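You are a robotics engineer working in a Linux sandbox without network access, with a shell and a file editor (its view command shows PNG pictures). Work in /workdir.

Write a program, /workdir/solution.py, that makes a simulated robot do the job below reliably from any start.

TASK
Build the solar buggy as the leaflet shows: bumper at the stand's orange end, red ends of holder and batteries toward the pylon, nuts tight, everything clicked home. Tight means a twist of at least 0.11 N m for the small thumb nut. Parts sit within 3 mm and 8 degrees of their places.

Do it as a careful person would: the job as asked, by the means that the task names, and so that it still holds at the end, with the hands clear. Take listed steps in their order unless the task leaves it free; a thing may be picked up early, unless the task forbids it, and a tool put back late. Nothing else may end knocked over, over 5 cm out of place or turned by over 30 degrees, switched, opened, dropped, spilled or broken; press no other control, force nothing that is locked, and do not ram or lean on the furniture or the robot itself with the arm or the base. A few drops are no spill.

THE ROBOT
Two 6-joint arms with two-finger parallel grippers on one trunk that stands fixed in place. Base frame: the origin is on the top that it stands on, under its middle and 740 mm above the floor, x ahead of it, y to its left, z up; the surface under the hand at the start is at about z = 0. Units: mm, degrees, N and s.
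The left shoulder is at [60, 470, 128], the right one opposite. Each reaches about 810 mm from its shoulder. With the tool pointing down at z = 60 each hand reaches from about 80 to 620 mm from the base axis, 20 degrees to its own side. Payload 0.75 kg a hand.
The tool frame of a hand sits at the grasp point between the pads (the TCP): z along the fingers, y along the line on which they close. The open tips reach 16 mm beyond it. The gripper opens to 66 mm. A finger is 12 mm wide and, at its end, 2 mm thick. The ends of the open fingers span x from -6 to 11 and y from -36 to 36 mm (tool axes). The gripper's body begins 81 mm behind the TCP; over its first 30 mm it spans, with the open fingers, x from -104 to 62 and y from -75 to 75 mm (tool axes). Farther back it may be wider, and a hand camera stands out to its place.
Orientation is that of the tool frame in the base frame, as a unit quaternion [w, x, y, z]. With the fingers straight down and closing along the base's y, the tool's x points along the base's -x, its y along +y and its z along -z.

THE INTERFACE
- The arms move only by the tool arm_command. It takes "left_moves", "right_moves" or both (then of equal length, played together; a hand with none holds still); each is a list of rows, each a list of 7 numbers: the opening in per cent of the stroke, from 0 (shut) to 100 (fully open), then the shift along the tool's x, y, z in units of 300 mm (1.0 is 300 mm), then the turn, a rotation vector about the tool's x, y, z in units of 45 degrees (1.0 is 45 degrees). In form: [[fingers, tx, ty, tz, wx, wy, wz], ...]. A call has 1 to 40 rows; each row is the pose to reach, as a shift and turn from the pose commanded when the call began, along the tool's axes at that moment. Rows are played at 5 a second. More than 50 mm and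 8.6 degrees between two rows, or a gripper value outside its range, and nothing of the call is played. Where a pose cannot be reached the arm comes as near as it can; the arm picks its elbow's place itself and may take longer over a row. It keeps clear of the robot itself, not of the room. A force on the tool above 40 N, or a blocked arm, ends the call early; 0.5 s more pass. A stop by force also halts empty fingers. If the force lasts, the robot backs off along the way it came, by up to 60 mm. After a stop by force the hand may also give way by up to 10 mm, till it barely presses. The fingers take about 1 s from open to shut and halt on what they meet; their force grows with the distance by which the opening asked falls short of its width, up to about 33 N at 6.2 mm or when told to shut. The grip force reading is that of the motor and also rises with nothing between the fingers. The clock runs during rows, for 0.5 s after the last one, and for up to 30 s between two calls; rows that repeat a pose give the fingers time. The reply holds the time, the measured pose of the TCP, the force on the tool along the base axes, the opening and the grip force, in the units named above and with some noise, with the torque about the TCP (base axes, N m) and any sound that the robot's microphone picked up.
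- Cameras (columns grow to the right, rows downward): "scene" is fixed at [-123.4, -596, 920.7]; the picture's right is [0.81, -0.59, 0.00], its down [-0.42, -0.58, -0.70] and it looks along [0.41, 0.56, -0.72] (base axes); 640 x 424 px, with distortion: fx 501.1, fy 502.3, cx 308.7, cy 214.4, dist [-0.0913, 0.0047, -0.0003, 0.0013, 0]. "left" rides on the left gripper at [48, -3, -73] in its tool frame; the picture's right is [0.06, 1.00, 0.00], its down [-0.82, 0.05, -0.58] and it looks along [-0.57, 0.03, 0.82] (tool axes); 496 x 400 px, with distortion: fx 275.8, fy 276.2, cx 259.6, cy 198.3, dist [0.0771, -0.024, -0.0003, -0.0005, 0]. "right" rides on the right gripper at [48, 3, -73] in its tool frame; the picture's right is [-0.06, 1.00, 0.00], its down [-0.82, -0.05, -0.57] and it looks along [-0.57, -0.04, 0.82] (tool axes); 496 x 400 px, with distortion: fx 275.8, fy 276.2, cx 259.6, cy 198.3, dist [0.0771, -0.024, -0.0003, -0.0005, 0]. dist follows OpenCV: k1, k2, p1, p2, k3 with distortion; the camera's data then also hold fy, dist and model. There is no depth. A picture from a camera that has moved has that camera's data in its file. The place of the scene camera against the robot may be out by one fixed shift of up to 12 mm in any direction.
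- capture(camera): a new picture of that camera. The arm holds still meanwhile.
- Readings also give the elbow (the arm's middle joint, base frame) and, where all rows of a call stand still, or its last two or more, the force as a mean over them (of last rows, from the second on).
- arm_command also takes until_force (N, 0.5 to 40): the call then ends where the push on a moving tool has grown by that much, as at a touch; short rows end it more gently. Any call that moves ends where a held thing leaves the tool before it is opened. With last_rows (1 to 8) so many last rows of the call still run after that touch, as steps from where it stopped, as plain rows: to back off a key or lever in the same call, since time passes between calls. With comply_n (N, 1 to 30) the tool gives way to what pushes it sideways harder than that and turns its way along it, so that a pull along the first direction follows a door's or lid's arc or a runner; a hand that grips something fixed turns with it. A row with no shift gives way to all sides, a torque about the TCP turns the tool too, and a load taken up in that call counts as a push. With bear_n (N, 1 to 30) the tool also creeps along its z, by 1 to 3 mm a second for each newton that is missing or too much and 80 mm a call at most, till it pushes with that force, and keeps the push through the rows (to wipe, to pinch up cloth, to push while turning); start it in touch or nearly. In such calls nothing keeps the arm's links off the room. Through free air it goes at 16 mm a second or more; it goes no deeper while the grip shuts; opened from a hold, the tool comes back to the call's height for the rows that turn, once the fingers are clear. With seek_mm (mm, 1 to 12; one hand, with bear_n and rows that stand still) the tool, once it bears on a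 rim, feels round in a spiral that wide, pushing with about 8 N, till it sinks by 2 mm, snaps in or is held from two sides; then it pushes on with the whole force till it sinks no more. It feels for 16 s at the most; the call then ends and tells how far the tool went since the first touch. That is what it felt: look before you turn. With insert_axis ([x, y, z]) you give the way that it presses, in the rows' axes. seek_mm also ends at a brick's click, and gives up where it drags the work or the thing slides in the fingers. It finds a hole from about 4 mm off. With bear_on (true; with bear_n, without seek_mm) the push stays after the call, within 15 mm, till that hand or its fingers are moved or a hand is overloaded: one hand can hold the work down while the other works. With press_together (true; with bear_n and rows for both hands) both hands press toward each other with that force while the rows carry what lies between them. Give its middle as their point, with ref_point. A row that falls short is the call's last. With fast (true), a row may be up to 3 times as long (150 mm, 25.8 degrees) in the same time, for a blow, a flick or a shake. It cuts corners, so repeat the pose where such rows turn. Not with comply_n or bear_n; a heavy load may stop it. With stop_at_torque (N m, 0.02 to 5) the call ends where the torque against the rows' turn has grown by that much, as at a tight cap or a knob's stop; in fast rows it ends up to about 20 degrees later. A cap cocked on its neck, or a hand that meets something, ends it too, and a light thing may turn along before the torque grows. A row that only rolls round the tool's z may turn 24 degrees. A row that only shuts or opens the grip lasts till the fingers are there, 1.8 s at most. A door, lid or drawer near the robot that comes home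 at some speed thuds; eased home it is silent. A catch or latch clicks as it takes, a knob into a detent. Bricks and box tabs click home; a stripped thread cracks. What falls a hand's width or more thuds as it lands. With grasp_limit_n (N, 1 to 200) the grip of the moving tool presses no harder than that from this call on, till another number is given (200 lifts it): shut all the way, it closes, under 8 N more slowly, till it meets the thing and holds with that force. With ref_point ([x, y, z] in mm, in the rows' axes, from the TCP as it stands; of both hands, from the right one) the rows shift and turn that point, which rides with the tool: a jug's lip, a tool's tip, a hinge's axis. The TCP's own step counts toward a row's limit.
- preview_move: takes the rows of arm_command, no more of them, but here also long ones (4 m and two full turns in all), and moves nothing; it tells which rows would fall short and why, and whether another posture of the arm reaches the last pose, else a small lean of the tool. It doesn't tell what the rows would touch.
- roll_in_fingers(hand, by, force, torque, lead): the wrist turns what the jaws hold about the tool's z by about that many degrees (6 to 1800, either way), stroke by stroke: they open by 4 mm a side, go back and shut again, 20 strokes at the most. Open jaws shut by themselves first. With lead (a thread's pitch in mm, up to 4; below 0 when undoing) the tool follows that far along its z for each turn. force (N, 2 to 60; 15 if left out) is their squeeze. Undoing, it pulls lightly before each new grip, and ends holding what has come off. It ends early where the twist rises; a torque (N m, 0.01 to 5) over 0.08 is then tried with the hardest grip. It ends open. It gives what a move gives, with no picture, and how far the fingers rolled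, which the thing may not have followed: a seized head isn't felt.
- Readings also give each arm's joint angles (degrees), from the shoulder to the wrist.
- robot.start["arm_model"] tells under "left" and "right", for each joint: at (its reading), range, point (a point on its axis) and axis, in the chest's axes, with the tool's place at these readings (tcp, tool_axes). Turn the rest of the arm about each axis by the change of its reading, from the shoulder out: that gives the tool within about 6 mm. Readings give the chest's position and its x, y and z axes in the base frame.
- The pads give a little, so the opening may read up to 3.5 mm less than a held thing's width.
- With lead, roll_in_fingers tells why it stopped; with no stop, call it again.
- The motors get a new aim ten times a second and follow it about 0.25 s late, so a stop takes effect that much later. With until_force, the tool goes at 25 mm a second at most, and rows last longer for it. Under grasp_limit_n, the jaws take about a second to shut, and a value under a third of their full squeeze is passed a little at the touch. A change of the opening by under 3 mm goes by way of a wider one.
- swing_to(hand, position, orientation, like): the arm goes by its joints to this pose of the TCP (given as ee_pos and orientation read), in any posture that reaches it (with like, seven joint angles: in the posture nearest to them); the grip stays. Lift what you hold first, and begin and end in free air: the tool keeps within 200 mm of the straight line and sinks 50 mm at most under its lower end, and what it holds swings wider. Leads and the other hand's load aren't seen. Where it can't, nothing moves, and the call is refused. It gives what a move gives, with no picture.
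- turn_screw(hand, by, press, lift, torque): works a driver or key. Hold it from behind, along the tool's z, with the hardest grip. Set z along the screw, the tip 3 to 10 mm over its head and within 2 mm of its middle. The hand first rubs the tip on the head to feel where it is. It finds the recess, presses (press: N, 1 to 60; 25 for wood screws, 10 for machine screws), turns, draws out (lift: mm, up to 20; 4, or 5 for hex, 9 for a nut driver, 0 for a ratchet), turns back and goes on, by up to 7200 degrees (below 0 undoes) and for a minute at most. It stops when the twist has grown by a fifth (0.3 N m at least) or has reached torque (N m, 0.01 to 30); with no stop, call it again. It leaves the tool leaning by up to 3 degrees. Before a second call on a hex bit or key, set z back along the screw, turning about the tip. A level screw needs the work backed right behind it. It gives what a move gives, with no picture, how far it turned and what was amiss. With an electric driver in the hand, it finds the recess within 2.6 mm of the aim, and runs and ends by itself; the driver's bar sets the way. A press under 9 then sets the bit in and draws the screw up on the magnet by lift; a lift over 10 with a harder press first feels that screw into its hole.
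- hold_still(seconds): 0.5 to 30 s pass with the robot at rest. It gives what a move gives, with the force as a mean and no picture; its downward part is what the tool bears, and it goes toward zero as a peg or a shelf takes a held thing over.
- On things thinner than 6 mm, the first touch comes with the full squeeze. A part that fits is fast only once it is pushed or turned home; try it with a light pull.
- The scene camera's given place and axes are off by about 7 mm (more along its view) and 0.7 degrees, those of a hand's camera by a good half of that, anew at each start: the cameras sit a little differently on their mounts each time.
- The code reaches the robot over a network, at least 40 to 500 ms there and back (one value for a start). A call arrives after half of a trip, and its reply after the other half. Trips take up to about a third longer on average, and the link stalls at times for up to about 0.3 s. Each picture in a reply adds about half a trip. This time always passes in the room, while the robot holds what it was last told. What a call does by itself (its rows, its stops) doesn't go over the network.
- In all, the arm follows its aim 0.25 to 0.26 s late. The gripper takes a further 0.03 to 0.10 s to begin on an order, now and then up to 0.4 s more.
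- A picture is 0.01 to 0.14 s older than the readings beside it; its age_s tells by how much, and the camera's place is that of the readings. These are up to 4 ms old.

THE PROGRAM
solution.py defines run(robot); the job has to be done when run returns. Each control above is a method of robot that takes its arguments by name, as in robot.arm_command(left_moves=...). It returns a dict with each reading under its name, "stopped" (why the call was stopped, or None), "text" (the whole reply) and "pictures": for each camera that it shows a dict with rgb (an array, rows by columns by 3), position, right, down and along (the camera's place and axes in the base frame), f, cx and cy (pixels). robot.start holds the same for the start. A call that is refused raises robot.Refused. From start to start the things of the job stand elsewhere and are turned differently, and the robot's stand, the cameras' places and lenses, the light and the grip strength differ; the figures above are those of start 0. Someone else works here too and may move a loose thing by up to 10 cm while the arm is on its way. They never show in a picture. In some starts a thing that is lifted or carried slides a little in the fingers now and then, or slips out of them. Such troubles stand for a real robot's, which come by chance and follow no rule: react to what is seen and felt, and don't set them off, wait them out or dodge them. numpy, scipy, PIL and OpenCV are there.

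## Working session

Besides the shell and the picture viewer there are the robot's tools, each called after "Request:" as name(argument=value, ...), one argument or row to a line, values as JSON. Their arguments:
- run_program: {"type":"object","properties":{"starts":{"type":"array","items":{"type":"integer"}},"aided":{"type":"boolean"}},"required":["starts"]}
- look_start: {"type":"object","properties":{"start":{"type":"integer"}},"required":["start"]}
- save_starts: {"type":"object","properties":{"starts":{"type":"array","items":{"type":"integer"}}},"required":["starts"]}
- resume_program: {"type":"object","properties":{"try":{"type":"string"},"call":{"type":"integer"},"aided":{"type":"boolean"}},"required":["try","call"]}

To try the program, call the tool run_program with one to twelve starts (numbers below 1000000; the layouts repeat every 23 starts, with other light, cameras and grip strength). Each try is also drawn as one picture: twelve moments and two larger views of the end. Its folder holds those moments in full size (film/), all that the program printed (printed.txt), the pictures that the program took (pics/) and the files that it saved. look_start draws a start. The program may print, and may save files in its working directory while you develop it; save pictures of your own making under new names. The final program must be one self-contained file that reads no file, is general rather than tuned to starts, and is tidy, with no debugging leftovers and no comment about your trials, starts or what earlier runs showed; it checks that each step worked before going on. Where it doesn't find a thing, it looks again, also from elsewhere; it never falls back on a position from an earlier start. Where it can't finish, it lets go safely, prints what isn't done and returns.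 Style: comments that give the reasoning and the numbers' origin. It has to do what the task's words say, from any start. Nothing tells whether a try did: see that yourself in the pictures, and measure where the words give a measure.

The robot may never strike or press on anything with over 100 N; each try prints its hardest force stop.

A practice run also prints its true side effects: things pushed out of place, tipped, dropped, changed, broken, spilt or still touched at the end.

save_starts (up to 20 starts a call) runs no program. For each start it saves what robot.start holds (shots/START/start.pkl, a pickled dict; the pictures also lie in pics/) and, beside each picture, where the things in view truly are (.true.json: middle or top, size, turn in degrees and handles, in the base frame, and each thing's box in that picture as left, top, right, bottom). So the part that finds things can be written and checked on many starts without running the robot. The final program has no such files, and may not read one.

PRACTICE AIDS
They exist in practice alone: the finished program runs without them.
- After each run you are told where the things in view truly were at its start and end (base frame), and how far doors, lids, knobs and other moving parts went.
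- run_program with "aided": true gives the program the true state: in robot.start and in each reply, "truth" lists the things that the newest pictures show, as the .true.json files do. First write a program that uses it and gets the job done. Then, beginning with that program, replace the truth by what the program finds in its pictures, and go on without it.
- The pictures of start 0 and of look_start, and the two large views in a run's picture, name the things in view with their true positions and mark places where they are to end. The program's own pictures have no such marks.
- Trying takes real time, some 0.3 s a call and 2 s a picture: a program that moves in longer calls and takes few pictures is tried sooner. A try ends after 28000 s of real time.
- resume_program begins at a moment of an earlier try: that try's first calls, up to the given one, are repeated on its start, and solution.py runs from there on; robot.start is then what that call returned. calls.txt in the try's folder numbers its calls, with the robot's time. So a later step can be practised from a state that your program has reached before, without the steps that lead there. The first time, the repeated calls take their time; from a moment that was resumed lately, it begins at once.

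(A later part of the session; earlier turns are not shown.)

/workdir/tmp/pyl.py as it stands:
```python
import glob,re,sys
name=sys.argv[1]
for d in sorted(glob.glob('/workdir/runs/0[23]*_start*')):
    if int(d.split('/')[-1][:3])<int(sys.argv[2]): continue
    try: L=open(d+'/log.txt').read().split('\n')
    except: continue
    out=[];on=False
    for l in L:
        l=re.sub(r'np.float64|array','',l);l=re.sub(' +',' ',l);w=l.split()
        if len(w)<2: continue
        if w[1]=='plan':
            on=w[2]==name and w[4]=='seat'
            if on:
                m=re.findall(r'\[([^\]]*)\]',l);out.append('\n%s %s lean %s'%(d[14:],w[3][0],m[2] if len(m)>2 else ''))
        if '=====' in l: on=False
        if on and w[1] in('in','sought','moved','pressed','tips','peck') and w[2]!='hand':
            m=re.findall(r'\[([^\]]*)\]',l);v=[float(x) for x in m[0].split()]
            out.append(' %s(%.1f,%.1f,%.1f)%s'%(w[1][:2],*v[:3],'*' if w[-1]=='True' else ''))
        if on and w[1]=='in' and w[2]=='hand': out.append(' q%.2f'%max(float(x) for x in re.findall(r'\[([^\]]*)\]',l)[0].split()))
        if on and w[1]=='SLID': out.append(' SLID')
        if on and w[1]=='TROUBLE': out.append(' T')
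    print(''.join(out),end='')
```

Request:
run_program(
  starts=[111,102,98,100,101,104,105,106,108,109],
)

```text
start 111: the program ran to its end; ended at 2195 s after 970 calls; force stops 0; side effects: none; picture: runs/038_start111/film.png
truly, at the start (base frame, mm): buggy chassis middle [455.0, 40.0, 28.0], turned -90.0 degrees; wheel axle middle [209.0, 14.0, 22.0], turned 171.0 degrees; wheel axle middle [260.0, 281.0, 22.0], turned 121.0 degrees; panel spacer middle [392.0, 89.0, 18.0], turned 138.0 degrees; panel spacer middle [311.0, -273.0, 18.0], turned 55.0 degrees; roof panel middle [483.0, -144.0, 14.0], turned -88.0 degrees; buggy motor middle [442.0, -239.0, 8.0], turned 153.0 degrees; axle keeper middle [391.0, 279.0, 5.0], turned 12.0 degrees; axle keeper middle [214.0, 115.0, 5.0], turned 76.0 degrees; bumper middle [267.0, 390.0, 7.0], turned 147.0 degrees; twin cell holder middle [482.0, 210.0, 9.0], turned -106.0 degrees; solar battery middle [409.0, 199.0, 7.0], turned -174.0 degrees; solar battery middle [519.0, 416.0, 7.0], turned 17.0 degrees; switch block middle [384.0, -195.0, 9.0], turned 57.0 degrees; small thumb nut middle [221.0, -91.0, 7.0], turned -60.0 degrees; small thumb nut middle [150.0, -270.0, 7.0], turned 125.0 degrees
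truly, at the end (base frame, mm): buggy chassis middle [335.0, 40.0, 48.0], turned -90.0 degrees; wheel axle middle [334.0, -46.0, 31.0], turned -90.0 degrees; wheel axle middle [334.0, 136.0, 31.0], turned 90.0 degrees; roof panel middle [335.0, 42.0, 62.0], turned -89.0 degrees; buggy motor middle [334.0, 111.0, 92.0], turned -180.0 degrees; axle keeper middle [335.0, 136.0, 43.0], turned 90.0 degrees; axle keeper middle [335.0, -46.0, 43.0], turned -90.0 degrees; bumper middle [335.0, -68.0, 31.0], turned 90.0 degrees; twin cell holder middle [335.0, 42.0, 33.0], turned -90.0 degrees; solar battery middle [320.0, 42.0, 34.0], turned -91.0 degrees; switch block middle [335.0, -21.0, 33.0], turned 90.0 degrees; small thumb nut middle [335.0, 0.0, 70.0], turned -171.0 degrees; small thumb nut middle [335.0, 84.0, 70.0], turned -16.0 degrees; motor pylon middle [335.0, 108.0, 58.0], turned -89.0 degrees; saddle clip middle [335.0, 108.0, 94.0], turned 90.0 degrees; pusher propeller middle [334.0, 131.0, 92.0], turned -180.0 degrees

start 102: the program ran to its end; ended at 2212 s after 1015 calls; force stops 0; side effects: none; picture: runs/038_start102/film.png
truly, at the start (base frame, mm): buggy chassis middle [383.0, 55.0, 28.0], turned -98.0 degrees; wheel axle middle [203.0, -21.0, 22.0], turned -145.0 degrees; wheel axle middle [138.0, 85.0, 22.0], turned 84.0 degrees; panel spacer middle [204.0, -110.0, 18.0], turned -27.0 degrees; panel spacer middle [521.0, -300.0, 18.0], turned -156.0 degrees; roof panel middle [441.0, -153.0, 14.0], turned -94.0 degrees; buggy motor middle [373.0, -225.0, 8.0], turned 150.0 degrees; axle keeper middle [246.0, 333.0, 5.0], turned 127.0 degrees; axle keeper middle [188.0, 182.0, 5.0], turned 152.0 degrees; bumper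 middle [267.0, 252.0, 7.0], turned 86.0 degrees; twin cell holder middle [393.0, 245.0, 9.0], turned -67.0 degrees; solar battery middle [467.0, 131.0, 7.0], turned 107.0 degrees; solar battery middle [323.0, 228.0, 7.0], turned 96.0 degrees; switch block middle [411.0, -386.0, 9.0], turned -125.0 degrees; small thumb nut middle [246.0, -151.0, 7.0], turned -166.0 degrees; small thumb nut middle [241.0, -250.0, 7.0], turned 51.0 degrees
truly, at the end (base frame, mm): buggy chassis middle [285.0, 40.0, 48.0], turned -90.0 degrees; wheel axle middle [284.0, -47.0, 31.0], turned 90.0 degrees; wheel axle middle [284.0, 136.0, 31.0], turned 90.0 degrees; panel spacer middle [285.0, -1.0, 42.0], turned -163.0 degrees; panel spacer middle [285.0, 83.0, 42.0], turned -45.0 degrees; roof panel middle [284.0, 41.0, 62.0], turned -90.0 degrees; buggy motor middle [284.0, 112.0, 92.0], turned 180.0 degrees; axle keeper middle [285.0, 136.0, 43.0], turned 90.0 degrees; axle keeper middle [285.0, -46.0, 43.0], turned 90.0 degrees; bumper middle [285.0, -68.0, 31.0], turned 90.0 degrees; twin cell holder middle [285.0, 42.0, 33.0], turned -90.0 degrees; solar battery middle [270.0, 42.0, 34.0], turned -90.0 degrees; switch block middle [285.0, -21.0, 33.0], turned -90.0 degrees; small thumb nut middle [285.0, 0.0, 70.0], turned 39.0 degrees; small thumb nut middle [285.0, 84.0, 70.0], turned 70.0 degrees; motor pylon middle [285.0, 108.0, 58.0], turned 91.0 degrees
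stopped in row 23 (left hand): the held thing left the tool; the commanded pose is now the measured one; trying again

start 98: the program ran to its end; ended at 2160 s after 929 calls; force stops 0; side effects: none; picture: runs/038_start98/film.png
truly, at the start (base frame, mm): buggy chassis middle [427.0, -81.0, 28.0], turned -92.0 degrees; wheel axle middle [104.0, -146.0, 22.0], turned -61.0 degrees; wheel axle middle [151.0, -10.0, 22.0], turned -85.0 degrees; panel spacer middle [224.0, -144.0, 18.0], turned 165.0 degrees; panel spacer middle [501.0, -400.0, 18.0], turned 87.0 degrees; roof panel middle [435.0, -288.0, 14.0], turned -90.0 degrees; buggy motor middle [272.0, -340.0, 8.0], turned 153.0 degrees; axle keeper middle [433.0, 307.0, 5.0], turned -143.0 degrees; axle keeper middle [346.0, 87.0, 5.0], turned -151.0 degrees; bumper middle [221.0, 128.0, 7.0], turned 22.0 degrees; twin cell holder middle [431.0, 95.0, 9.0], turned -118.0 degrees; solar battery middle [359.0, -53.0, 7.0], turned -116.0 degrees; solar battery middle [273.0, 89.0, 7.0], turned -119.0 degrees; switch block middle [149.0, -282.0, 9.0], turned -111.0 degrees; small thumb nut middle [194.0, -267.0, 7.0], turned -128.0 degrees; small thumb nut middle [196.0, -319.0, 7.0], turned 165.0 degrees
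truly, at the end (base frame, mm): buggy chassis middle [285.0, -110.0, 48.0], turned -90.0 degrees; wheel axle middle [286.0, -197.0, 31.0], turned -90.0 degrees; wheel axle middle [284.0, -15.0, 31.0], turned 90.0 degrees; panel spacer middle [285.0, -66.0, 42.0], turned -153.0 degrees; panel spacer middle [285.0, -150.0, 42.0], turned 30.0 degrees; roof panel middle [285.0, -108.0, 62.0], turned -89.0 degrees; buggy motor middle [284.0, -38.0, 92.0], turned -179.0 degrees; axle keeper middle [285.0, -14.0, 43.0], turned 90.0 degrees; axle keeper middle [285.0, -196.0, 43.0], turned -90.0 degrees; bumper middle [285.0, -218.0, 31.0], turned 90.0 degrees; twin cell holder middle [285.0, -108.0, 33.0], turned -90.0 degrees; solar battery middle [270.0, -108.0, 34.0], turned -89.0 degrees; switch block middle [285.0, -171.0, 33.0], turned -90.0 degrees; small thumb nut middle [285.0, -150.0, 70.0], turned -16.0 degrees; small thumb nut middle [285.0, -66.0, 70.0], turned -84.0 degrees; motor pylon middle [285.0, -42.0, 58.0], turned -90.0 degrees
stopped in row 31 (right hand): the held thing left the tool; the commanded pose is now the measured one; trying again

start 100: the program ran to its end; ended at 2587 s after 1114 calls; force stops 1, the hardest at 41 N; side effects: none; picture: runs/038_start100/film.png
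truly, at the start (base frame, mm): buggy chassis middle [438.0, -101.0, 28.0], turned -95.0 degrees; wheel axle middle [179.0, -164.0, 22.0], turned 49.0 degrees; wheel axle middle [233.0, 47.0, 22.0], turned -27.0 degrees; panel spacer middle [332.0, -150.0, 18.0], turned 46.0 degrees; panel spacer middle [235.0, -301.0, 18.0], turned 177.0 degrees; roof panel middle [443.0, -295.0, 14.0], turned -96.0 degrees; buggy motor middle [367.0, -293.0, 8.0], turned 151.0 degrees; axle keeper middle [113.0, 111.0, 5.0], turned 5.0 degrees; axle keeper middle [78.0, -92.0, 5.0], turned 137.0 degrees; bumper middle [239.0, 145.0, 7.0], turned -157.0 degrees; twin cell holder middle [367.0, 98.0, 9.0], turned -96.0 degrees; solar battery middle [420.0, 260.0, 7.0], turned -7.0 degrees; solar battery middle [529.0, 210.0, 7.0], turned -152.0 degrees; switch block middle [210.0, -437.0, 9.0], turned -131.0 degrees; small thumb nut middle [283.0, -295.0, 7.0], turned -146.0 degrees; small thumb nut middle [300.0, -463.0, 7.0], turned -172.0 degrees
truly, at the end (base frame, mm): buggy chassis middle [285.0, -110.0, 48.0], turned -90.0 degrees; wheel axle middle [286.0, -197.0, 31.0], turned -90.0 degrees; wheel axle middle [284.0, -14.0, 31.0], turned 90.0 degrees; panel spacer middle [285.0, -67.0, 42.0], turned -15.0 degrees; roof panel middle [285.0, -108.0, 62.0], turned 90.0 degrees; buggy motor middle [285.0, -39.0, 92.0], turned -180.0 degrees; axle keeper middle [285.0, -14.0, 43.0], turned -89.0 degrees; axle keeper middle [285.0, -196.0, 43.0], turned 90.0 degrees; bumper middle [285.0, -218.0, 31.0], turned -89.0 degrees; twin cell holder middle [285.0, -108.0, 33.0], turned -90.0 degrees; solar battery middle [270.0, -108.0, 34.0], turned -89.0 degrees; switch block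 middle [285.0, -171.0, 33.0], turned -90.0 degrees; small thumb nut middle [285.0, -150.0, 70.0], turned 55.0 degrees; small thumb nut middle [285.0, -66.0, 70.0], turned 69.0 degrees; motor pylon middle [285.0, -42.0, 58.0], turned 90.0 degrees; saddle clip middle [285.0, -42.0, 94.0], turned 90.0 degrees
the axle isn't seen in its place; trying again
stopped in row 12 (right hand): the force on the tool passed its limit at 41 N (the readings are from after the stop); the commanded pose is now the measured one; trying again
the pylon isn't where it was; trying again

start 101: the program ran to its end; ended at 2433 s after 1074 calls; force stops 0; side effects: none; picture: runs/038_start101/film.png
truly, at the start (base frame, mm): buggy chassis middle [455.0, -10.0, 28.0], turned -90.0 degrees; wheel axle middle [175.0, 138.0, 22.0], turned -105.0 degrees; wheel axle middle [503.0, 166.0, 22.0], turned 173.0 degrees; panel spacer middle [527.0, -308.0, 18.0], turned -2.0 degrees; panel spacer middle [263.0, 145.0, 18.0], turned 54.0 degrees; roof panel middle [500.0, -220.0, 14.0], turned -89.0 degrees; buggy motor middle [411.0, -289.0, 8.0], turned 175.0 degrees; axle keeper middle [232.0, -75.0, 5.0], turned 109.0 degrees; axle keeper middle [391.0, 328.0, 5.0], turned 90.0 degrees; bumper middle [336.0, 263.0, 7.0], turned -24.0 degrees; twin cell holder middle [423.0, 175.0, 9.0], turned 111.0 degrees; solar battery middle [392.0, 89.0, 7.0], turned -50.0 degrees; solar battery middle [561.0, 360.0, 7.0], turned 114.0 degrees; small thumb nut middle [273.0, -160.0, 7.0], turned -153.0 degrees; motor pylon middle [351.0, -243.0, 34.0], turned -82.0 degrees; saddle clip middle [338.0, -290.0, 10.0], turned -87.0 degrees
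truly, at the end (base frame, mm): buggy chassis middle [335.0, -10.0, 48.0], turned -90.0 degrees; wheel axle middle [335.0, -97.0, 31.0], turned 90.0 degrees; wheel axle middle [334.0, 86.0, 31.0], turned -89.0 degrees; panel spacer middle [335.0, 33.0, 42.0], turned -180.0 degrees; roof panel middle [335.0, -8.0, 62.0], turned 90.0 degrees; buggy motor middle [335.0, 62.0, 92.0], turned 179.0 degrees; axle keeper middle [335.0, -96.0, 43.0], turned 90.0 degrees; axle keeper middle [335.0, 86.0, 43.0], turned 91.0 degrees; bumper middle [335.0, -118.0, 31.0], turned -90.0 degrees; twin cell holder middle [335.0, -8.0, 33.0], turned -90.0 degrees; solar battery middle [320.0, -8.0, 34.0], turned -90.0 degrees; small thumb nut middle [335.0, -50.0, 70.0], turned -36.0 degrees; small thumb nut middle [335.0, 34.0, 70.0], turned -50.0 degrees; motor pylon middle [335.0, 58.0, 58.0], turned 90.0 degrees; saddle clip middle [335.0, 58.0, 94.0], turned 90.0 degrees; pusher propeller middle [335.0, 81.0, 92.0], turned 179.0 degrees

start 104: the program ran to its end; ended at 2135 s after 836 calls; force stops 0; side effects: none; picture: runs/038_start104/film.png
truly, at the start (base frame, mm): buggy chassis middle [462.0, -9.0, 28.0], turned -89.0 degrees; wheel axle middle [183.0, 72.0, 22.0], turned 91.0 degrees; wheel axle middle [119.0, 181.0, 22.0], turned -108.0 degrees; panel spacer middle [181.0, -126.0, 18.0], turned -2.0 degrees; panel spacer middle [362.0, -269.0, 18.0], turned -145.0 degrees; roof panel middle [480.0, -199.0, 14.0], turned -91.0 degrees; buggy motor middle [367.0, -319.0, 8.0], turned -174.0 degrees; axle keeper middle [325.0, 183.0, 5.0], turned -172.0 degrees; axle keeper middle [288.0, 293.0, 5.0], turned -154.0 degrees; bumper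 middle [352.0, 277.0, 7.0], turned -16.0 degrees; twin cell holder middle [472.0, 163.0, 9.0], turned 90.0 degrees; solar battery middle [630.0, 349.0, 7.0], turned 93.0 degrees; solar battery middle [136.0, 269.0, 7.0], turned 59.0 degrees; switch block middle [216.0, -122.0, 9.0], turned 155.0 degrees; small thumb nut middle [403.0, -258.0, 7.0], turned -164.0 degrees; motor pylon middle [400.0, -177.0, 34.0], turned -167.0 degrees
truly, at the end (base frame, mm): buggy chassis middle [335.0, -10.0, 48.0], turned -90.0 degrees; wheel axle middle [335.0, -96.0, 31.0], turned 90.0 degrees; wheel axle middle [334.0, 86.0, 31.0], turned 90.0 degrees; panel spacer middle [334.0, -50.0, 42.0], turned -150.0 degrees; panel spacer middle [335.0, 34.0, 42.0], turned 150.0 degrees; roof panel middle [334.0, -9.0, 62.0], turned 90.0 degrees; buggy motor middle [334.0, 62.0, 92.0], turned 180.0 degrees; axle keeper middle [335.0, -96.0, 43.0], turned -90.0 degrees; axle keeper middle [335.0, 86.0, 43.0], turned 90.0 degrees; bumper middle [335.0, -118.0, 31.0], turned -90.0 degrees; twin cell holder middle [335.0, -8.0, 33.0], turned -90.0 degrees; solar battery middle [319.0, -8.0, 35.0], turned -91.0 degrees; switch block middle [335.0, -71.0, 33.0], turned 90.0 degrees; small thumb nut middle [335.0, 34.0, 70.0], turned -17.0 degrees; small thumb nut middle [335.0, -50.0, 70.0], turned 67.0 degrees; motor pylon middle [335.0, 58.0, 58.0], turned 90.0 degrees

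start 105: the program ran to its end; ended at 1983 s after 837 calls; force stops 0; side effects: none; picture: runs/038_start105/film.png
truly, at the start (base frame, mm): buggy chassis middle [405.0, -60.0, 28.0], turned -90.0 degrees; wheel axle middle [112.0, -24.0, 22.0], turned 20.0 degrees; wheel axle middle [85.0, 136.0, 22.0], turned 139.0 degrees; panel spacer middle [118.0, -112.0, 18.0], turned -68.0 degrees; panel spacer middle [168.0, 70.0, 18.0], turned -132.0 degrees; roof panel middle [443.0, -242.0, 14.0], turned -88.0 degrees; buggy motor middle [295.0, -289.0, 8.0], turned 142.0 degrees; axle keeper middle [210.0, -43.0, 5.0], turned -92.0 degrees; axle keeper middle [259.0, 165.0, 5.0], turned 143.0 degrees; bumper middle [227.0, 272.0, 7.0], turned -134.0 degrees; twin cell holder middle [409.0, 147.0, 9.0], turned 40.0 degrees; solar battery middle [439.0, 353.0, 7.0], turned -44.0 degrees; solar battery middle [554.0, 236.0, 7.0], turned -176.0 degrees; switch block middle [169.0, -109.0, 9.0], turned -24.0 degrees; small thumb nut middle [168.0, -175.0, 7.0], turned 67.0 degrees; small thumb nut middle [95.0, -258.0, 7.0], turned -1.0 degrees
truly, at the end (base frame, mm): buggy chassis middle [285.0, -60.0, 48.0], turned -90.0 degrees; wheel axle middle [286.0, -146.0, 31.0], turned -90.0 degrees; wheel axle middle [285.0, 36.0, 31.0], turned -90.0 degrees; panel spacer middle [286.0, -17.0, 42.0], turned 77.0 degrees; roof panel middle [285.0, -58.0, 62.0], turned 90.0 degrees; buggy motor middle [285.0, 12.0, 92.0], turned 180.0 degrees; axle keeper middle [285.0, -146.0, 43.0], turned 90.0 degrees; axle keeper middle [285.0, 36.0, 43.0], turned 90.0 degrees; bumper middle [285.0, -168.0, 31.0], turned -89.0 degrees; twin cell holder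 middle [285.0, -58.0, 33.0], turned -90.0 degrees; solar battery middle [270.0, -58.0, 34.0], turned -89.0 degrees; switch block middle [285.0, -121.0, 33.0], turned -90.0 degrees; small thumb nut middle [285.0, -100.0, 70.0], turned -126.0 degrees; small thumb nut middle [285.0, -16.0, 70.0], turned 107.0 degrees; motor pylon middle [285.0, 8.0, 58.0], turned 90.0 degrees; saddle clip middle [285.0, 8.0, 94.0], turned -90.0 degrees

start 106: the program ran to its end; ended at 1991 s after 887 calls; force stops 2, the hardest at 40 N; side effects: none; picture: runs/038_start106/film.png
truly, at the start (base frame, mm): buggy chassis middle [405.0, 40.0, 28.0], turned -90.0 degrees; wheel axle middle [138.0, -17.0, 22.0], turned 35.0 degrees; wheel axle middle [386.0, 227.0, 22.0], turned 151.0 degrees; panel spacer middle [192.0, 188.0, 18.0], turned -161.0 degrees; panel spacer middle [236.0, -205.0, 18.0], turned 136.0 degrees; roof panel middle [450.0, -154.0, 14.0], turned -85.0 degrees; buggy motor middle [239.0, -141.0, 8.0], turned -178.0 degrees; axle keeper middle [162.0, 129.0, 5.0], turned -177.0 degrees; axle keeper middle [279.0, 231.0, 5.0], turned 87.0 degrees; bumper middle [358.0, 337.0, 7.0], turned -150.0 degrees; twin cell holder middle [540.0, 317.0, 9.0], turned 121.0 degrees; solar battery middle [427.0, 376.0, 11.0], turned -175.0 degrees; solar battery middle [166.0, 307.0, 7.0], turned 71.0 degrees; switch block middle [82.0, -246.0, 9.0], turned 46.0 degrees; small thumb nut middle [217.0, -44.0, 7.0], turned -100.0 degrees; small thumb nut middle [224.0, -85.0, 7.0], turned -113.0 degrees
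truly, at the end (base frame, mm): buggy chassis middle [285.0, 40.0, 48.0], turned -90.0 degrees; wheel axle middle [285.0, -47.0, 31.0], turned 90.0 degrees; wheel axle middle [285.0, 136.0, 31.0], turned -90.0 degrees; panel spacer middle [285.0, 83.0, 42.0], turned 164.0 degrees; roof panel middle [285.0, 42.0, 62.0], turned -91.0 degrees; buggy motor middle [285.0, 112.0, 92.0], turned 180.0 degrees; axle keeper middle [285.0, -46.0, 43.0], turned 90.0 degrees; axle keeper middle [285.0, 136.0, 43.0], turned 90.0 degrees; bumper middle [285.0, -68.0, 31.0], turned 90.0 degrees; twin cell holder middle [285.0, 42.0, 33.0], turned -90.0 degrees; solar battery middle [270.0, 42.0, 34.0], turned -90.0 degrees; small thumb nut middle [285.0, 84.0, 70.0], turned 53.0 degrees; small thumb nut middle [285.0, 0.0, 70.0], turned 5.0 degrees; motor pylon middle [285.0, 108.0, 58.0], turned -90.0 degrees; saddle clip middle [285.0, 108.0, 94.0], turned 90.0 degrees; pusher propeller middle [285.0, 131.0, 92.0], turned 0.0 degrees
stopped in row 5 (left hand): the force on the tool passed its limit at 40 N (the readings are from after the stop); the commanded pose is now the measured one; trying again
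stopped in row 5 (left hand): the force on the tool passed its limit at 40 N (the readings are from after the stop); the commanded pose is now the measured one; trying again

start 108: the program ran to its end; ended at 2483 s after 1054 calls; force stops 0; side effects: none; picture: runs/038_start108/film.png
truly, at the start (base frame, mm): buggy chassis middle [420.0, -56.0, 28.0], turned -97.0 degrees; wheel axle middle [559.0, 309.0, 22.0], turned -152.0 degrees; wheel axle middle [107.0, 171.0, 22.0], turned 156.0 degrees; panel spacer middle [82.0, -138.0, 18.0], turned 93.0 degrees; panel spacer middle [176.0, -67.0, 18.0], turned 121.0 degrees; roof panel middle [435.0, -238.0, 14.0], turned -90.0 degrees; buggy motor middle [225.0, -200.0, 8.0], turned -140.0 degrees; axle keeper middle [255.0, 117.0, 5.0], turned 71.0 degrees; axle keeper middle [335.0, 103.0, 5.0], turned -8.0 degrees; bumper middle [235.0, 238.0, 7.0], turned -142.0 degrees; twin cell holder middle [426.0, 131.0, 9.0], turned 7.0 degrees; solar battery middle [430.0, 322.0, 7.0], turned 163.0 degrees; solar battery middle [212.0, 4.0, 7.0], turned -128.0 degrees; switch block middle [347.0, -161.0, 9.0], turned 90.0 degrees; small thumb nut middle [197.0, -251.0, 7.0], turned 58.0 degrees; small thumb nut middle [300.0, -323.0, 7.0], turned 67.0 degrees
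truly, at the end (base frame, mm): buggy chassis middle [285.0, -60.0, 48.0], turned -90.0 degrees; wheel axle middle [285.0, 35.0, 31.0], turned -90.0 degrees; wheel axle middle [285.0, -147.0, 31.0], turned 90.0 degrees; panel spacer middle [285.0, -17.0, 42.0], turned -67.0 degrees; roof panel middle [285.0, -58.0, 62.0], turned 90.0 degrees; buggy motor middle [285.0, 11.0, 92.0], turned 180.0 degrees; axle keeper middle [285.0, 36.0, 43.0], turned -90.0 degrees; axle keeper middle [285.0, -146.0, 43.0], turned -90.0 degrees; bumper middle [285.0, -168.0, 31.0], turned -90.0 degrees; twin cell holder middle [285.0, -58.0, 33.0], turned -90.0 degrees; solar battery middle [270.0, -58.0, 34.0], turned -90.0 degrees; small thumb nut middle [285.0, -16.0, 70.0], turned -100.0 degrees; small thumb nut middle [285.0, -100.0, 70.0], turned -175.0 degrees; motor pylon middle [285.0, 8.0, 58.0], turned -90.0 degrees; saddle clip middle [285.0, 8.0, 94.0], turned 90.0 degrees; pusher propeller middle [285.0, 31.0, 92.0], turned 180.0 degrees
stopped in row 16 (right hand): the held thing left the tool; the commanded pose is now the measured one; trying again
stopped in row 6 (left hand): the held thing left the tool; the commanded pose is now the measured one; trying again
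the fingers missed the propeller; trying again

start 109: the program ran to its end; ended at 2498 s after 1034 calls; force stops 0; side effects: none; picture: runs/038_start109/film.png
truly, at the start (base frame, mm): buggy chassis middle [463.0, -28.0, 28.0], turned -89.0 degrees; wheel axle middle [264.0, 176.0, 22.0], turned 110.0 degrees; wheel axle middle [152.0, 72.0, 22.0], turned 61.0 degrees; panel spacer middle [186.0, 7.0, 18.0], turned 159.0 degrees; panel spacer middle [186.0, -146.0, 18.0], turned 108.0 degrees; roof panel middle [481.0, -218.0, 14.0], turned -85.0 degrees; axle keeper middle [628.0, 180.0, 5.0], turned -69.0 degrees; axle keeper middle [465.0, 357.0, 5.0], turned 16.0 degrees; bumper middle [279.0, 304.0, 7.0], turned 160.0 degrees; twin cell holder middle [460.0, 144.0, 9.0], turned -102.0 degrees; solar battery middle [573.0, 332.0, 7.0], turned 89.0 degrees; solar battery middle [384.0, 105.0, 7.0], turned -97.0 degrees; switch block middle [404.0, -244.0, 9.0], turned 80.0 degrees; small thumb nut middle [217.0, -37.0, 7.0], turned -104.0 degrees; small thumb nut middle [222.0, -199.0, 7.0], turned 135.0 degrees; motor pylon middle [382.0, -168.0, 34.0], turned 81.0 degrees
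truly, at the end (base frame, mm): buggy chassis middle [335.0, -61.0, 48.0], turned -90.0 degrees; wheel axle middle [336.0, 35.0, 31.0], turned -90.0 degrees; wheel axle middle [336.0, -147.0, 31.0], turned 90.0 degrees; panel spacer middle [335.0, -16.0, 42.0], turned 140.0 degrees; roof panel middle [335.0, -59.0, 62.0], turned 90.0 degrees; buggy motor middle [336.0, 11.0, 92.0], turned 180.0 degrees; axle keeper middle [335.0, 35.0, 43.0], turned -90.0 degrees; axle keeper middle [335.0, -147.0, 43.0], turned -90.0 degrees; bumper middle [335.0, -169.0, 31.0], turned 90.0 degrees; twin cell holder middle [335.0, -59.0, 33.0], turned -89.0 degrees; solar battery middle [320.0, -59.0, 34.0], turned -89.0 degrees; small thumb nut middle [335.0, -101.0, 70.0], turned -146.0 degrees; small thumb nut middle [335.0, -17.0, 70.0], turned -43.0 degrees; motor pylon middle [335.0, 8.0, 58.0], turned -90.0 degrees; saddle clip middle [335.0, 8.0, 94.0], turned -90.0 degrees; pusher propeller middle [336.0, 31.0, 92.0], turned -1.0 degrees
the keeper isn't where it was; trying again
```

```bash
cd /workdir/tmp; cat sm.sh; for s in 111 102 98 100 101 104 105 106 108 109; do echo "== $s"; grep -E "DONE|TROUBLE|pop|Traceback|Error" ../runs/038_start$s/log.txt | cut -c1-200; done; ls ../runs/038_start100
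```

```text
#!/bin/bash
# sm.sh RUN : troubles of each start, repeats folded
for d in /workdir/runs/$1_start${2:-*}; do echo "--- $(basename $d)"; awk '/=====/{k=$4} /TROUBLE|search|FLIP|DONE|Lost|Error|SLID|slid near/{n=$1;$1="";s=$0;gsub(/np.float64|array|stopped in row|; the commanded pose is now the measured one/,"",s);gsub(/ +/," ",s);key=k substr(s,1,18);c[key]++; if(c[key]<=2) print n,k,s}' $d/log.txt | cut -c1-${W:-125}; done
== 111
969 DONE t 2189 real 2318 MB 327
== 102
948 TROUBLE stopped in row 23 (left hand): the held thing left the tool; the commanded pose is now the measured one [258.81 129.89 152.45]
1014 DONE t 2207 real 2354 MB 349
== 98
851 TROUBLE stopped in row 31 (right hand): the held thing left the tool; the commanded pose is now the measured one [166.15  63.6   29.57]
928 DONE t 2154 real 2340 MB 329
== 100
128 TROUBLE the axle isn't seen in its place [286.28 -15.86  95.31]
156 TROUBLE stopped in row 12 (right hand): the force on the tool passed its limit at 41 N (the readings are from after the stop); the commanded pose is now the measured one [291.08  -3.39  42.98]
809 TROUBLE the pylon isn't where it was [ 279.26 -353.13  123.48]
1113 DONE t 2581 real 2695 MB 329
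== 101
1073 DONE t 2428 real 2675 MB 324
== 104
835 DONE t 2129 real 2225 MB 327
== 105
836 DONE t 1977 real 2118 MB 326
== 106
262 TROUBLE stopped in row 5 (left hand): the force on the tool passed its limit at 40 N (the readings are from after the stop); the commanded pose is now the measured one [580.84 326.81 123.88]
265 TROUBLE stopped in row 5 (left hand): the force on the tool passed its limit at 40 N (the readings are from after the stop); the commanded pose is now the measured one [581.42 333.94 158.82]
886 DONE t 1985 real 2100 MB 328
== 108
923 TROUBLE stopped in row 16 (right hand): the held thing left the tool; the commanded pose is now the measured one [ 169.92 -130.91   38.37]
973 TROUBLE stopped in row 6 (left hand): the held thing left the tool; the commanded pose is now the measured one [178.64 -86.62  39.55]
1002 TROUBLE the fingers missed the propeller [162.69 -86.45  29.89]
1053 DONE t 2477 real 2516 MB 325
== 109
162 TROUBLE the keeper isn't where it was [466.64 349.76  39.76]
1033 DONE t 2492 real 2569 MB 325
calls.txt
film
film.png
log.txt
pics
printed.txt
raw.txt
recs.pkl
solution.py
state_0.pkl
state_1.pkl
state_10.pkl
state_11.pkl
state_12.pkl
state_13.pkl
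state_14.pkl
state_15.pkl
state_16.pkl
state_17.pkl
state_18.pkl
state_19.pkl
state_2.pkl
state_3.pkl
state_4.pkl
state_5.pkl
state_6.pkl
state_7.pkl
state_8.pkl
state_9.pkl
```

```bash
cd /workdir/tmp; for s in 111 102 98 100 101 104 105 106 108 109; do echo "== $s"; grep -E "seated" ../runs/038_start$s/log.txt | awk '{printf "%s/%s ", $3,$4}'; echo; done; python3 pyl.py motor 38 | head -40
```

```text
== 111
0.74/1322 0.71/179 0.72/112 0.92/66 0.85/70 0.94/61 0.65/53 0.66/327 0.81/92 0.83/93 0.87/44 0.58/28 0.76/435 0.93/40 0.94/40 0.80/80 0.57/138 0.87/50 0.72/159 
== 102
0.77/1017 0.69/179 0.74/98 0.71/74 0.86/68 0.93/60 0.62/53 0.65/375 0.77/90 0.76/79 0.69/43 0.72/24 0.66/419 0.90/40 0.87/40 0.68/123 0.69/130 0.91/50 0.57/164 
== 98
0.79/986 0.69/152 0.73/114 0.94/66 0.82/74 0.90/61 0.63/53 0.71/249 0.92/74 0.87/82 0.85/43 0.84/44 0.77/304 0.92/40 0.94/40 0.76/107 0.59/139 0.85/52 0.70/207 
== 100
0.76/971 0.71/99 0.53/115 0.69/182 0.86/74 0.92/66 0.83/89 0.61/50 0.63/354 0.87/82 0.83/74 0.76/35 0.83/31 0.73/404 0.91/37 0.91/37 0.70/103 0.67/128 0.87/36 0.62/172 
== 101
0.80/1035 0.68/128 0.71/109 0.87/68 0.89/68 0.88/61 0.63/53 0.69/220 0.81/88 0.87/81 0.69/43 0.88/43 0.73/313 0.89/37 0.91/40 0.65/109 0.67/111 0.88/26 0.68/159 
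== 104
0.71/1629 0.71/147 0.71/175 0.89/68 0.91/68 0.94/60 0.61/53 0.72/230 0.79/103 0.89/82 0.72/43 0.69/19 0.75/312 0.90/39 0.96/40 0.71/107 0.65/130 0.92/26 0.70/169 
== 105
0.79/1019 0.72/124 0.70/102 0.83/71 0.88/68 0.89/60 0.64/53 0.57/301 0.88/68 0.91/65 0.83/44 0.83/43 0.73/268 0.94/40 0.93/38 0.80/113 0.63/133 0.86/51 0.66/305 
== 106
0.77/1027 0.72/117 0.65/115 0.87/69 0.90/68 0.89/60 0.63/53 0.66/231 0.77/95 0.71/80 0.68/44 0.65/43 0.80/264 0.92/37 0.89/37 0.68/123 0.63/141 0.92/35 0.67/161 
== 108
0.79/1372 0.60/137 0.70/115 0.83/80 0.87/71 0.96/60 0.62/52 0.57/266 0.88/85 0.82/79 0.85/44 0.76/44 0.76/375 0.94/39 0.96/37 0.70/104 0.58/138 0.85/53 0.66/182 
== 109
0.77/1315 0.72/122 0.71/171 0.91/68 0.91/68 0.91/61 0.57/53 0.68/241 0.83/77 0.77/97 0.80/44 0.62/43 0.76/313 0.92/38 0.95/37 0.74/120 0.65/137 0.83/56 0.69/202 

038_start100 r lean 0. 0. q0.69 in(-0.8,0.4,1.2) mo(-0.8,0.5,0.1)
038_start101 r lean 10. 10. q0.65 in(-0.4,0.5,-0.4)
038_start102 r lean 20. 20. q0.65 SLID in(-0.8,1.2,2.0) mo(-0.8,1.8,2.0) ti(-0.8,-1.0,0.3)
038_start104 r lean 10. 10. q0.59 in(-0.7,-0.1,2.0) mo(-0.9,-0.3,-0.8)
038_start105 r lean 0. 0. q0.74 in(-0.5,-0.1,2.0) mo(-0.5,0.2,0.9)
038_start106 l lean 20. 20. q0.74 in(-0.7,-0.3,-0.5)
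038_start108 r lean 0. 0. q0.64 in(-0.1,0.1,1.5) mo(-0.2,0.2,-0.0)
038_start109 r lean 0. 0. q0.68 in(-0.7,1.0,5.6) so(-0.2,0.1,-0.5)
038_start111 l lean 0. 0. q0.58 in(-0.7,-0.7,2.4) mo(-0.7,-0.6,-0.0)
038_start98 r lean 0. 0. q0.73 in(-1.1,0.2,2.8) mo(-1.2,0.8,1.6) ti(2.1,-0.2,1.5) ti(-1.1,1.4,1.5)
038_start98 r lean 0. 0. q0.65 in(-0.4,0.1,2.3) mo(-0.6,0.2,0.3)
```

```bash
cd /workdir/tmp; cat lg.sh; ./lg.sh 038_start100 100 200 | cut -c1-190
```

```text
#!/bin/bash
# lg.sh RUN_start FROMSTEP [TOSTEP] [extra filter]
awk -v a="$2" -v b="${3:-99}" '/=====/{k=$3} k>=a&&k<=b' /workdir/runs/$1/log.txt | grep -v -E "travel|steady|opened|at grasp| base |${4:-zzzz}" | sed 's/stopped in row//;s/; the commanded.*//;s/np.float64//g;s/  */ /g' | cut -c1-${W:-130}
```

```bash
cd /workdir/tmp; ./lg.sh 038_start106 250 290 | cut -c1-220; echo; grep -n -A22 "===== 8 \|===== 9 " ../runs/038_start104/log.txt | cut -c1-170 | grep -E "=====|in |press|snap|click|seated|sought|tips"
```

```text
187:300 ===== 8 battery t 758 real 822
194-311 in hand [0.71 0.73 0.73 0.61 0.59] 121 [ 0.25  0.05 -0.89] [ 0.    1.95 -0.55]
200-317 in [ 0.02 -1.25 13.63] [ 0.2 -0.3  4.4] 12.80 False
201-318    ! snap stopped in row 12 (left hand): it sank and bears again, or is held from two sides; the commanded pose is now the measured one
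202-318 sought [ 0.39 -1.12  0.95] [-1.5  3.4  0.8] 12.80 True
203-318 pressed [ 0.39 -1.12  0.95] [-1.5  3.4  0.8] 12.80 True
206-322 seated 0.79 103 [ 0.23 -0.34  0.69]
207:322 ===== 9 battery t 820 real 889
214-333 in hand [0.86 0.87 0.87 0.55 0.55] 88 [-0.03 -0.02 -0.14] [-0.01 -1.5   0.09]
220-344 in [-0.62  0.86  9.99] [-7.3  8.7 -0.4] 12.80 False
222-346    ! snap 
223-346 press 14 [  7.5 -10.3  19.4] True
224-346 pressed [-0.62  0.96  0.43] [  7.5 -10.3  19.4] 12.80 True
227-350 seated 0.89 82 [-0.28  0.06  0.69]
228-350 ===== 10 spacer t 892 real 962
```

View /workdir/runs/038_start104/film.png

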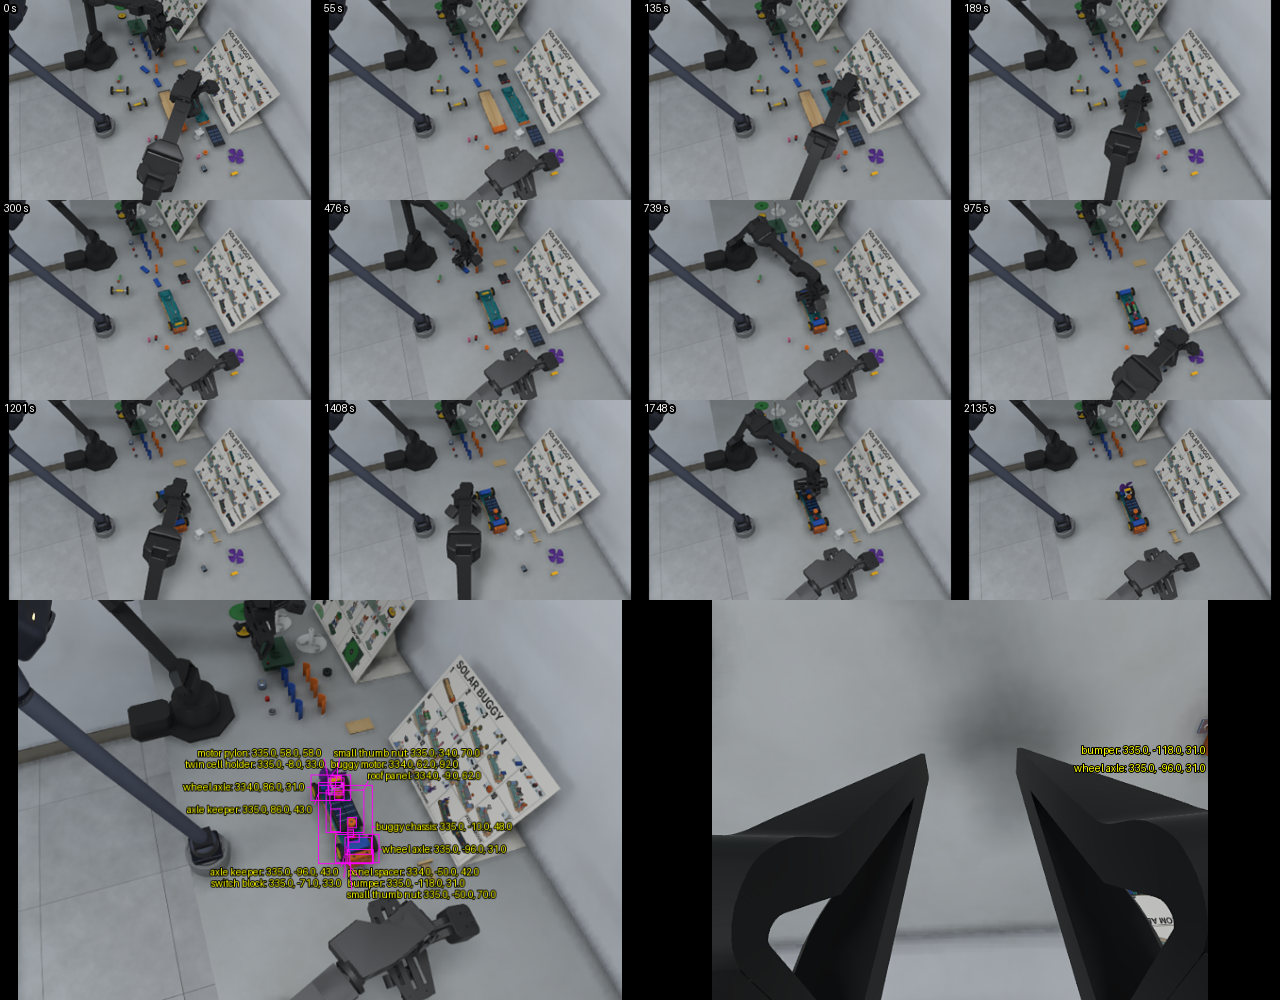

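```bash
cd /workdir/tmp; W=170 ./lg.sh 038_start100 2 3; echo ------; W=200 ./lg.sh 038_start106 7 7; awk '$1>=255 && $1<=275' ../runs/038_start106/log.txt | grep travel | head -20;  sed -n 258,270p ../runs/038_start106/calls.txt | cut -c1-200
```

```text
101 ===== 2 axle t 209 real 357
101 plan axle left seat 3.66 [240.08 46.09] [293.05 -16.4 ] 24 17.60 [0. 0.] [ 0. 3.6 34.6]
104 hover 0.73 0.57 159 [-0.01 -0.89 0.22]
106 hover 0.68 0.43 197 [ 0.13 -0.02 0.59]
109 shut 10.50 12 [-2.34 -0.58 1.34]
111 in hand [0.61 0.61 0.61 0.25 0.23] 148 [-0.17 0.31 -0.09] [-0.01 -0.34 -0.29]
111 carry [55. 53. 54. 67. 77. 83. 85.] 79.85
122 off [ 0.59 0.35 17.26] [0.01 0.61 0.19]
123 in [-0.72 -0.03 4.41] [-2.5 5.3 -0.4] 10.50 False
124 moved [-0.77 -0.27 -0.56] [1.2 0.1 2.3] False
128 seated 0.53 115 [-1.65 0.02 -3.3 ]
128 TROUBLE the axle isn't seen in its place [286.28 -15.86 95.31]
138 candidate [333.05 -16.4 33. ] [((0.59), 167, (292.0), (-16.0), (30.0))]
138 candidate [333.05 -16.4 33. ] [((0.16), 138, (319.0), (-34.0), (11.0))]
138 candidate [248.05 -16.4 28. ] [((0.59), 87, (292.0), (-16.0), (30.0))]
138 candidate [248.05 -16.4 28. ] [((0.1), 16, (275.0), (-31.0), (10.0))]
146 candidate [332.08 -16.39 28. ] [((0.59), 78, (292.0), (-16.0), (30.0))]
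146 candidate [332.08 -16.39 28. ] [((0.4), 97, (291.0), (-15.0), (26.0)), ((0.65), 0, (292.0), (-16.0), (22.0))]
146 candidate [332.08 -16.39 28. ] [((0.15), 173, (317.0), (-33.0), (3.0))]
146 search axle 0.65 (array([292., -16., 22.]), 0, True)
146 plan axle right drag 2.53 [291.74 -16.1 ] [291.74 33.9 ] 12 12 [0. 0.] [-3.48 -0.93 44. ]
148 hover 0.52 0.37 183 [-0.58 -1.68 4.83]
150 hover 0.54 0.40 193 [0.09 0.43 5.46]
156 ! 12 (right hand): the force on the tool passed its limit at 41 N (the readings are from after the stop)
156 TROUBLE 12 (right hand): the force on the tool passed its limit at 41 N (the readings are from after the stop)
165 candidate [331.74 -21.1 33. ] [((0.57), 170, (292.0), (-17.0), (30.0))]
165 candidate [331.74 -21.1 33. ] [((0.12), 165, (308.0), (-34.0), (6.0))]
165 candidate [246.74 -16.1 28. ] [((0.17), 143, (287.0), (-15.0), (18.0))]
173 candidate [332.07 -16.78 28. ] [((0.59), 37, (292.0), (-16.0), (30.0))]
173 candidate [332.07 -16.78 28. ] [((0.09), 155, (306.0), (-35.0), (5.0))]
173 candidate [247.07 -16.78 33. ] [((0.09), 136, (220.0), (-4.0), (34.0))]
173 search axle 0.59 (array([292., -16., 30.]), 37, False)
175 hover 0.70 0.65 242 [ 0.42 0.62 -0.13]
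183 press 7 [ 2.8 3.8 15.7] False
183 tips [-1.28 -0.55 -0.65] [ 2.8 3.8 15.7] False
187 seated 0.69 182 [-0.45 0.05 -0.92]
187 ===== 3 keeper t 440 real 640
187 plan keeper right seat 0.87 [ 83.78 -92.3 ] [ 292.01 -198.02] 36 36 [0. 0.] [ 0. -3.6 17. ]
190 hover 0.89 0.88 74 [ 2.15 0.88 -0.39]
192 hover 0.90 0.89 99 [-0.27 -0.04 -0.09]
198 shut 22.80 24 [0.24 0.29 0.72]
200 in hand [0.92 0.92 0.92 0.53 0.46] 107 [0.18 0.03 0.07] [-0.25 -0.21 -0.02]
200 carry [37. 36. 36. 36. 73. 81. 85.] 84.73
205 off [-0.28 0.79 10. ] [0.78 0.35 0.1 ]
209 off [ 0.3 -0.27 8.32] [ 0.39 -0.17 0.07]
210 ! snap 
210 in [0.08 0.59 1.23] [ 0.8 1.7 14.3] 22.80 True
210 pressed [0.08 0.59 1.23] [ 0.8 1.7 14.3] 22.80 True
214 seated 0.86 74 [0.22 0.02 0.47]
------
258 ===== 7 holder t 562 real 665
258 plan holder left seat 12.01 [543.57 313.72] [286.88 41.3 ] 66.00 66.00 [20. 20.] [ 0. -22.49 19.05]
262 ! 5 (left hand): the force on the tool passed its limit at 40 N (the readings are from after the stop)
262 TROUBLE 5 (left hand): the force on the tool passed its limit at 40 N (the readings are from after the stop)
262 plan holder left seat 14.01 [543.57 313.72] [286.88 41.3 ] 66.00 66.00 [20. 20.] [ 0. -22.49 19.05]
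265 ! 5 (left hand): the force on the tool passed its limit at 40 N (the readings are from after the stop)
265 TROUBLE 5 (left hand): the force on the tool passed its limit at 40 N (the readings are from after the stop)
265 plan holder left 0.00 14.49 [543.57 313.72] [410. 240.] 62 62 [0. 0.] [21.6 0. 17.5]
269 hover 0.74 0.67 241 [-0.56 -0.58 0.19]
271 hover 0.70 0.64 338 [-0.05 -0.26 0.17]
277 shut 49.50 50 [-0.03 1.48 1.18]
279 in hand [0.64 0.64 0.64 0.46 0.23] 403 [0.09 0.01 0.24] [ 0.3 0.47 -0.86]
279 carry [37. 37. 37. 37. 37. 37. 39.] 38.59
284 put down [-0.09 1.35 -1.19]
287 plan holder left seat 1.70 [411.15 239.16] [286.88 41.3 ] 27 27 [0. 0.] [-13.9 0. 19.5]
289 hover 0.75 0.54 232 [-0.35 0.12 0.34]
291 hover 0.77 0.64 206 [-0.01 -0.15 0.52]
295 shut 14.30 15 [-0.12 0.6 0.61]
297 in hand [0.82 0.82 0.82 0.34 0.46] 170 [-0.24 0.01 0.16] [-0.08 -0.24 0.18]
297 carry [ 40. 39. 39. 39. 39. 80. 106.] 75.74
307 off [ 0.05 -0.01 11.75] [ 0.08 0.02 -0.39]
308 in [-0.06 -0.83 3.73] [0.1 1.3 7.6] 14.30 False
309 moved [ 0.08 -0.98 3.03] [-0.4 2.7 9.4] False
310 press 14 [-1.1 3.6 15.9] False
310 pressed [-0.06 -0.86 0.6 ] [-1.1 3.6 15.9] 14.30 False
317 hover 0.63 0.60 144 [-2.15 -2. 2.92]
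322 ! snap 
322 press 14 [ 0.1 0.1 18.3] True
322 tips [-0.3 -1.02 0.93] [ 0.1 0.1 18.3] True
326 seated 0.66 231 [-0.12 -0.17 0.73]
258 travel 1 -0.10
259 travel 3 11.14
262 travel 3 0.63
265 travel 3 -0.10
258 562.4 s capture
259 569.9 s arm_command
260 572.7 s arm_command
261 576.1 s arm_command
262 577.6 s arm_command
263 582.8 s arm_command
264 584.5 s arm_command
265 586.0 s arm_command
266 591.5 s arm_command
267 595.2 s arm_command
268 597.0 s arm_command
269 597.2 s capture
270 599.8 s arm_command
```

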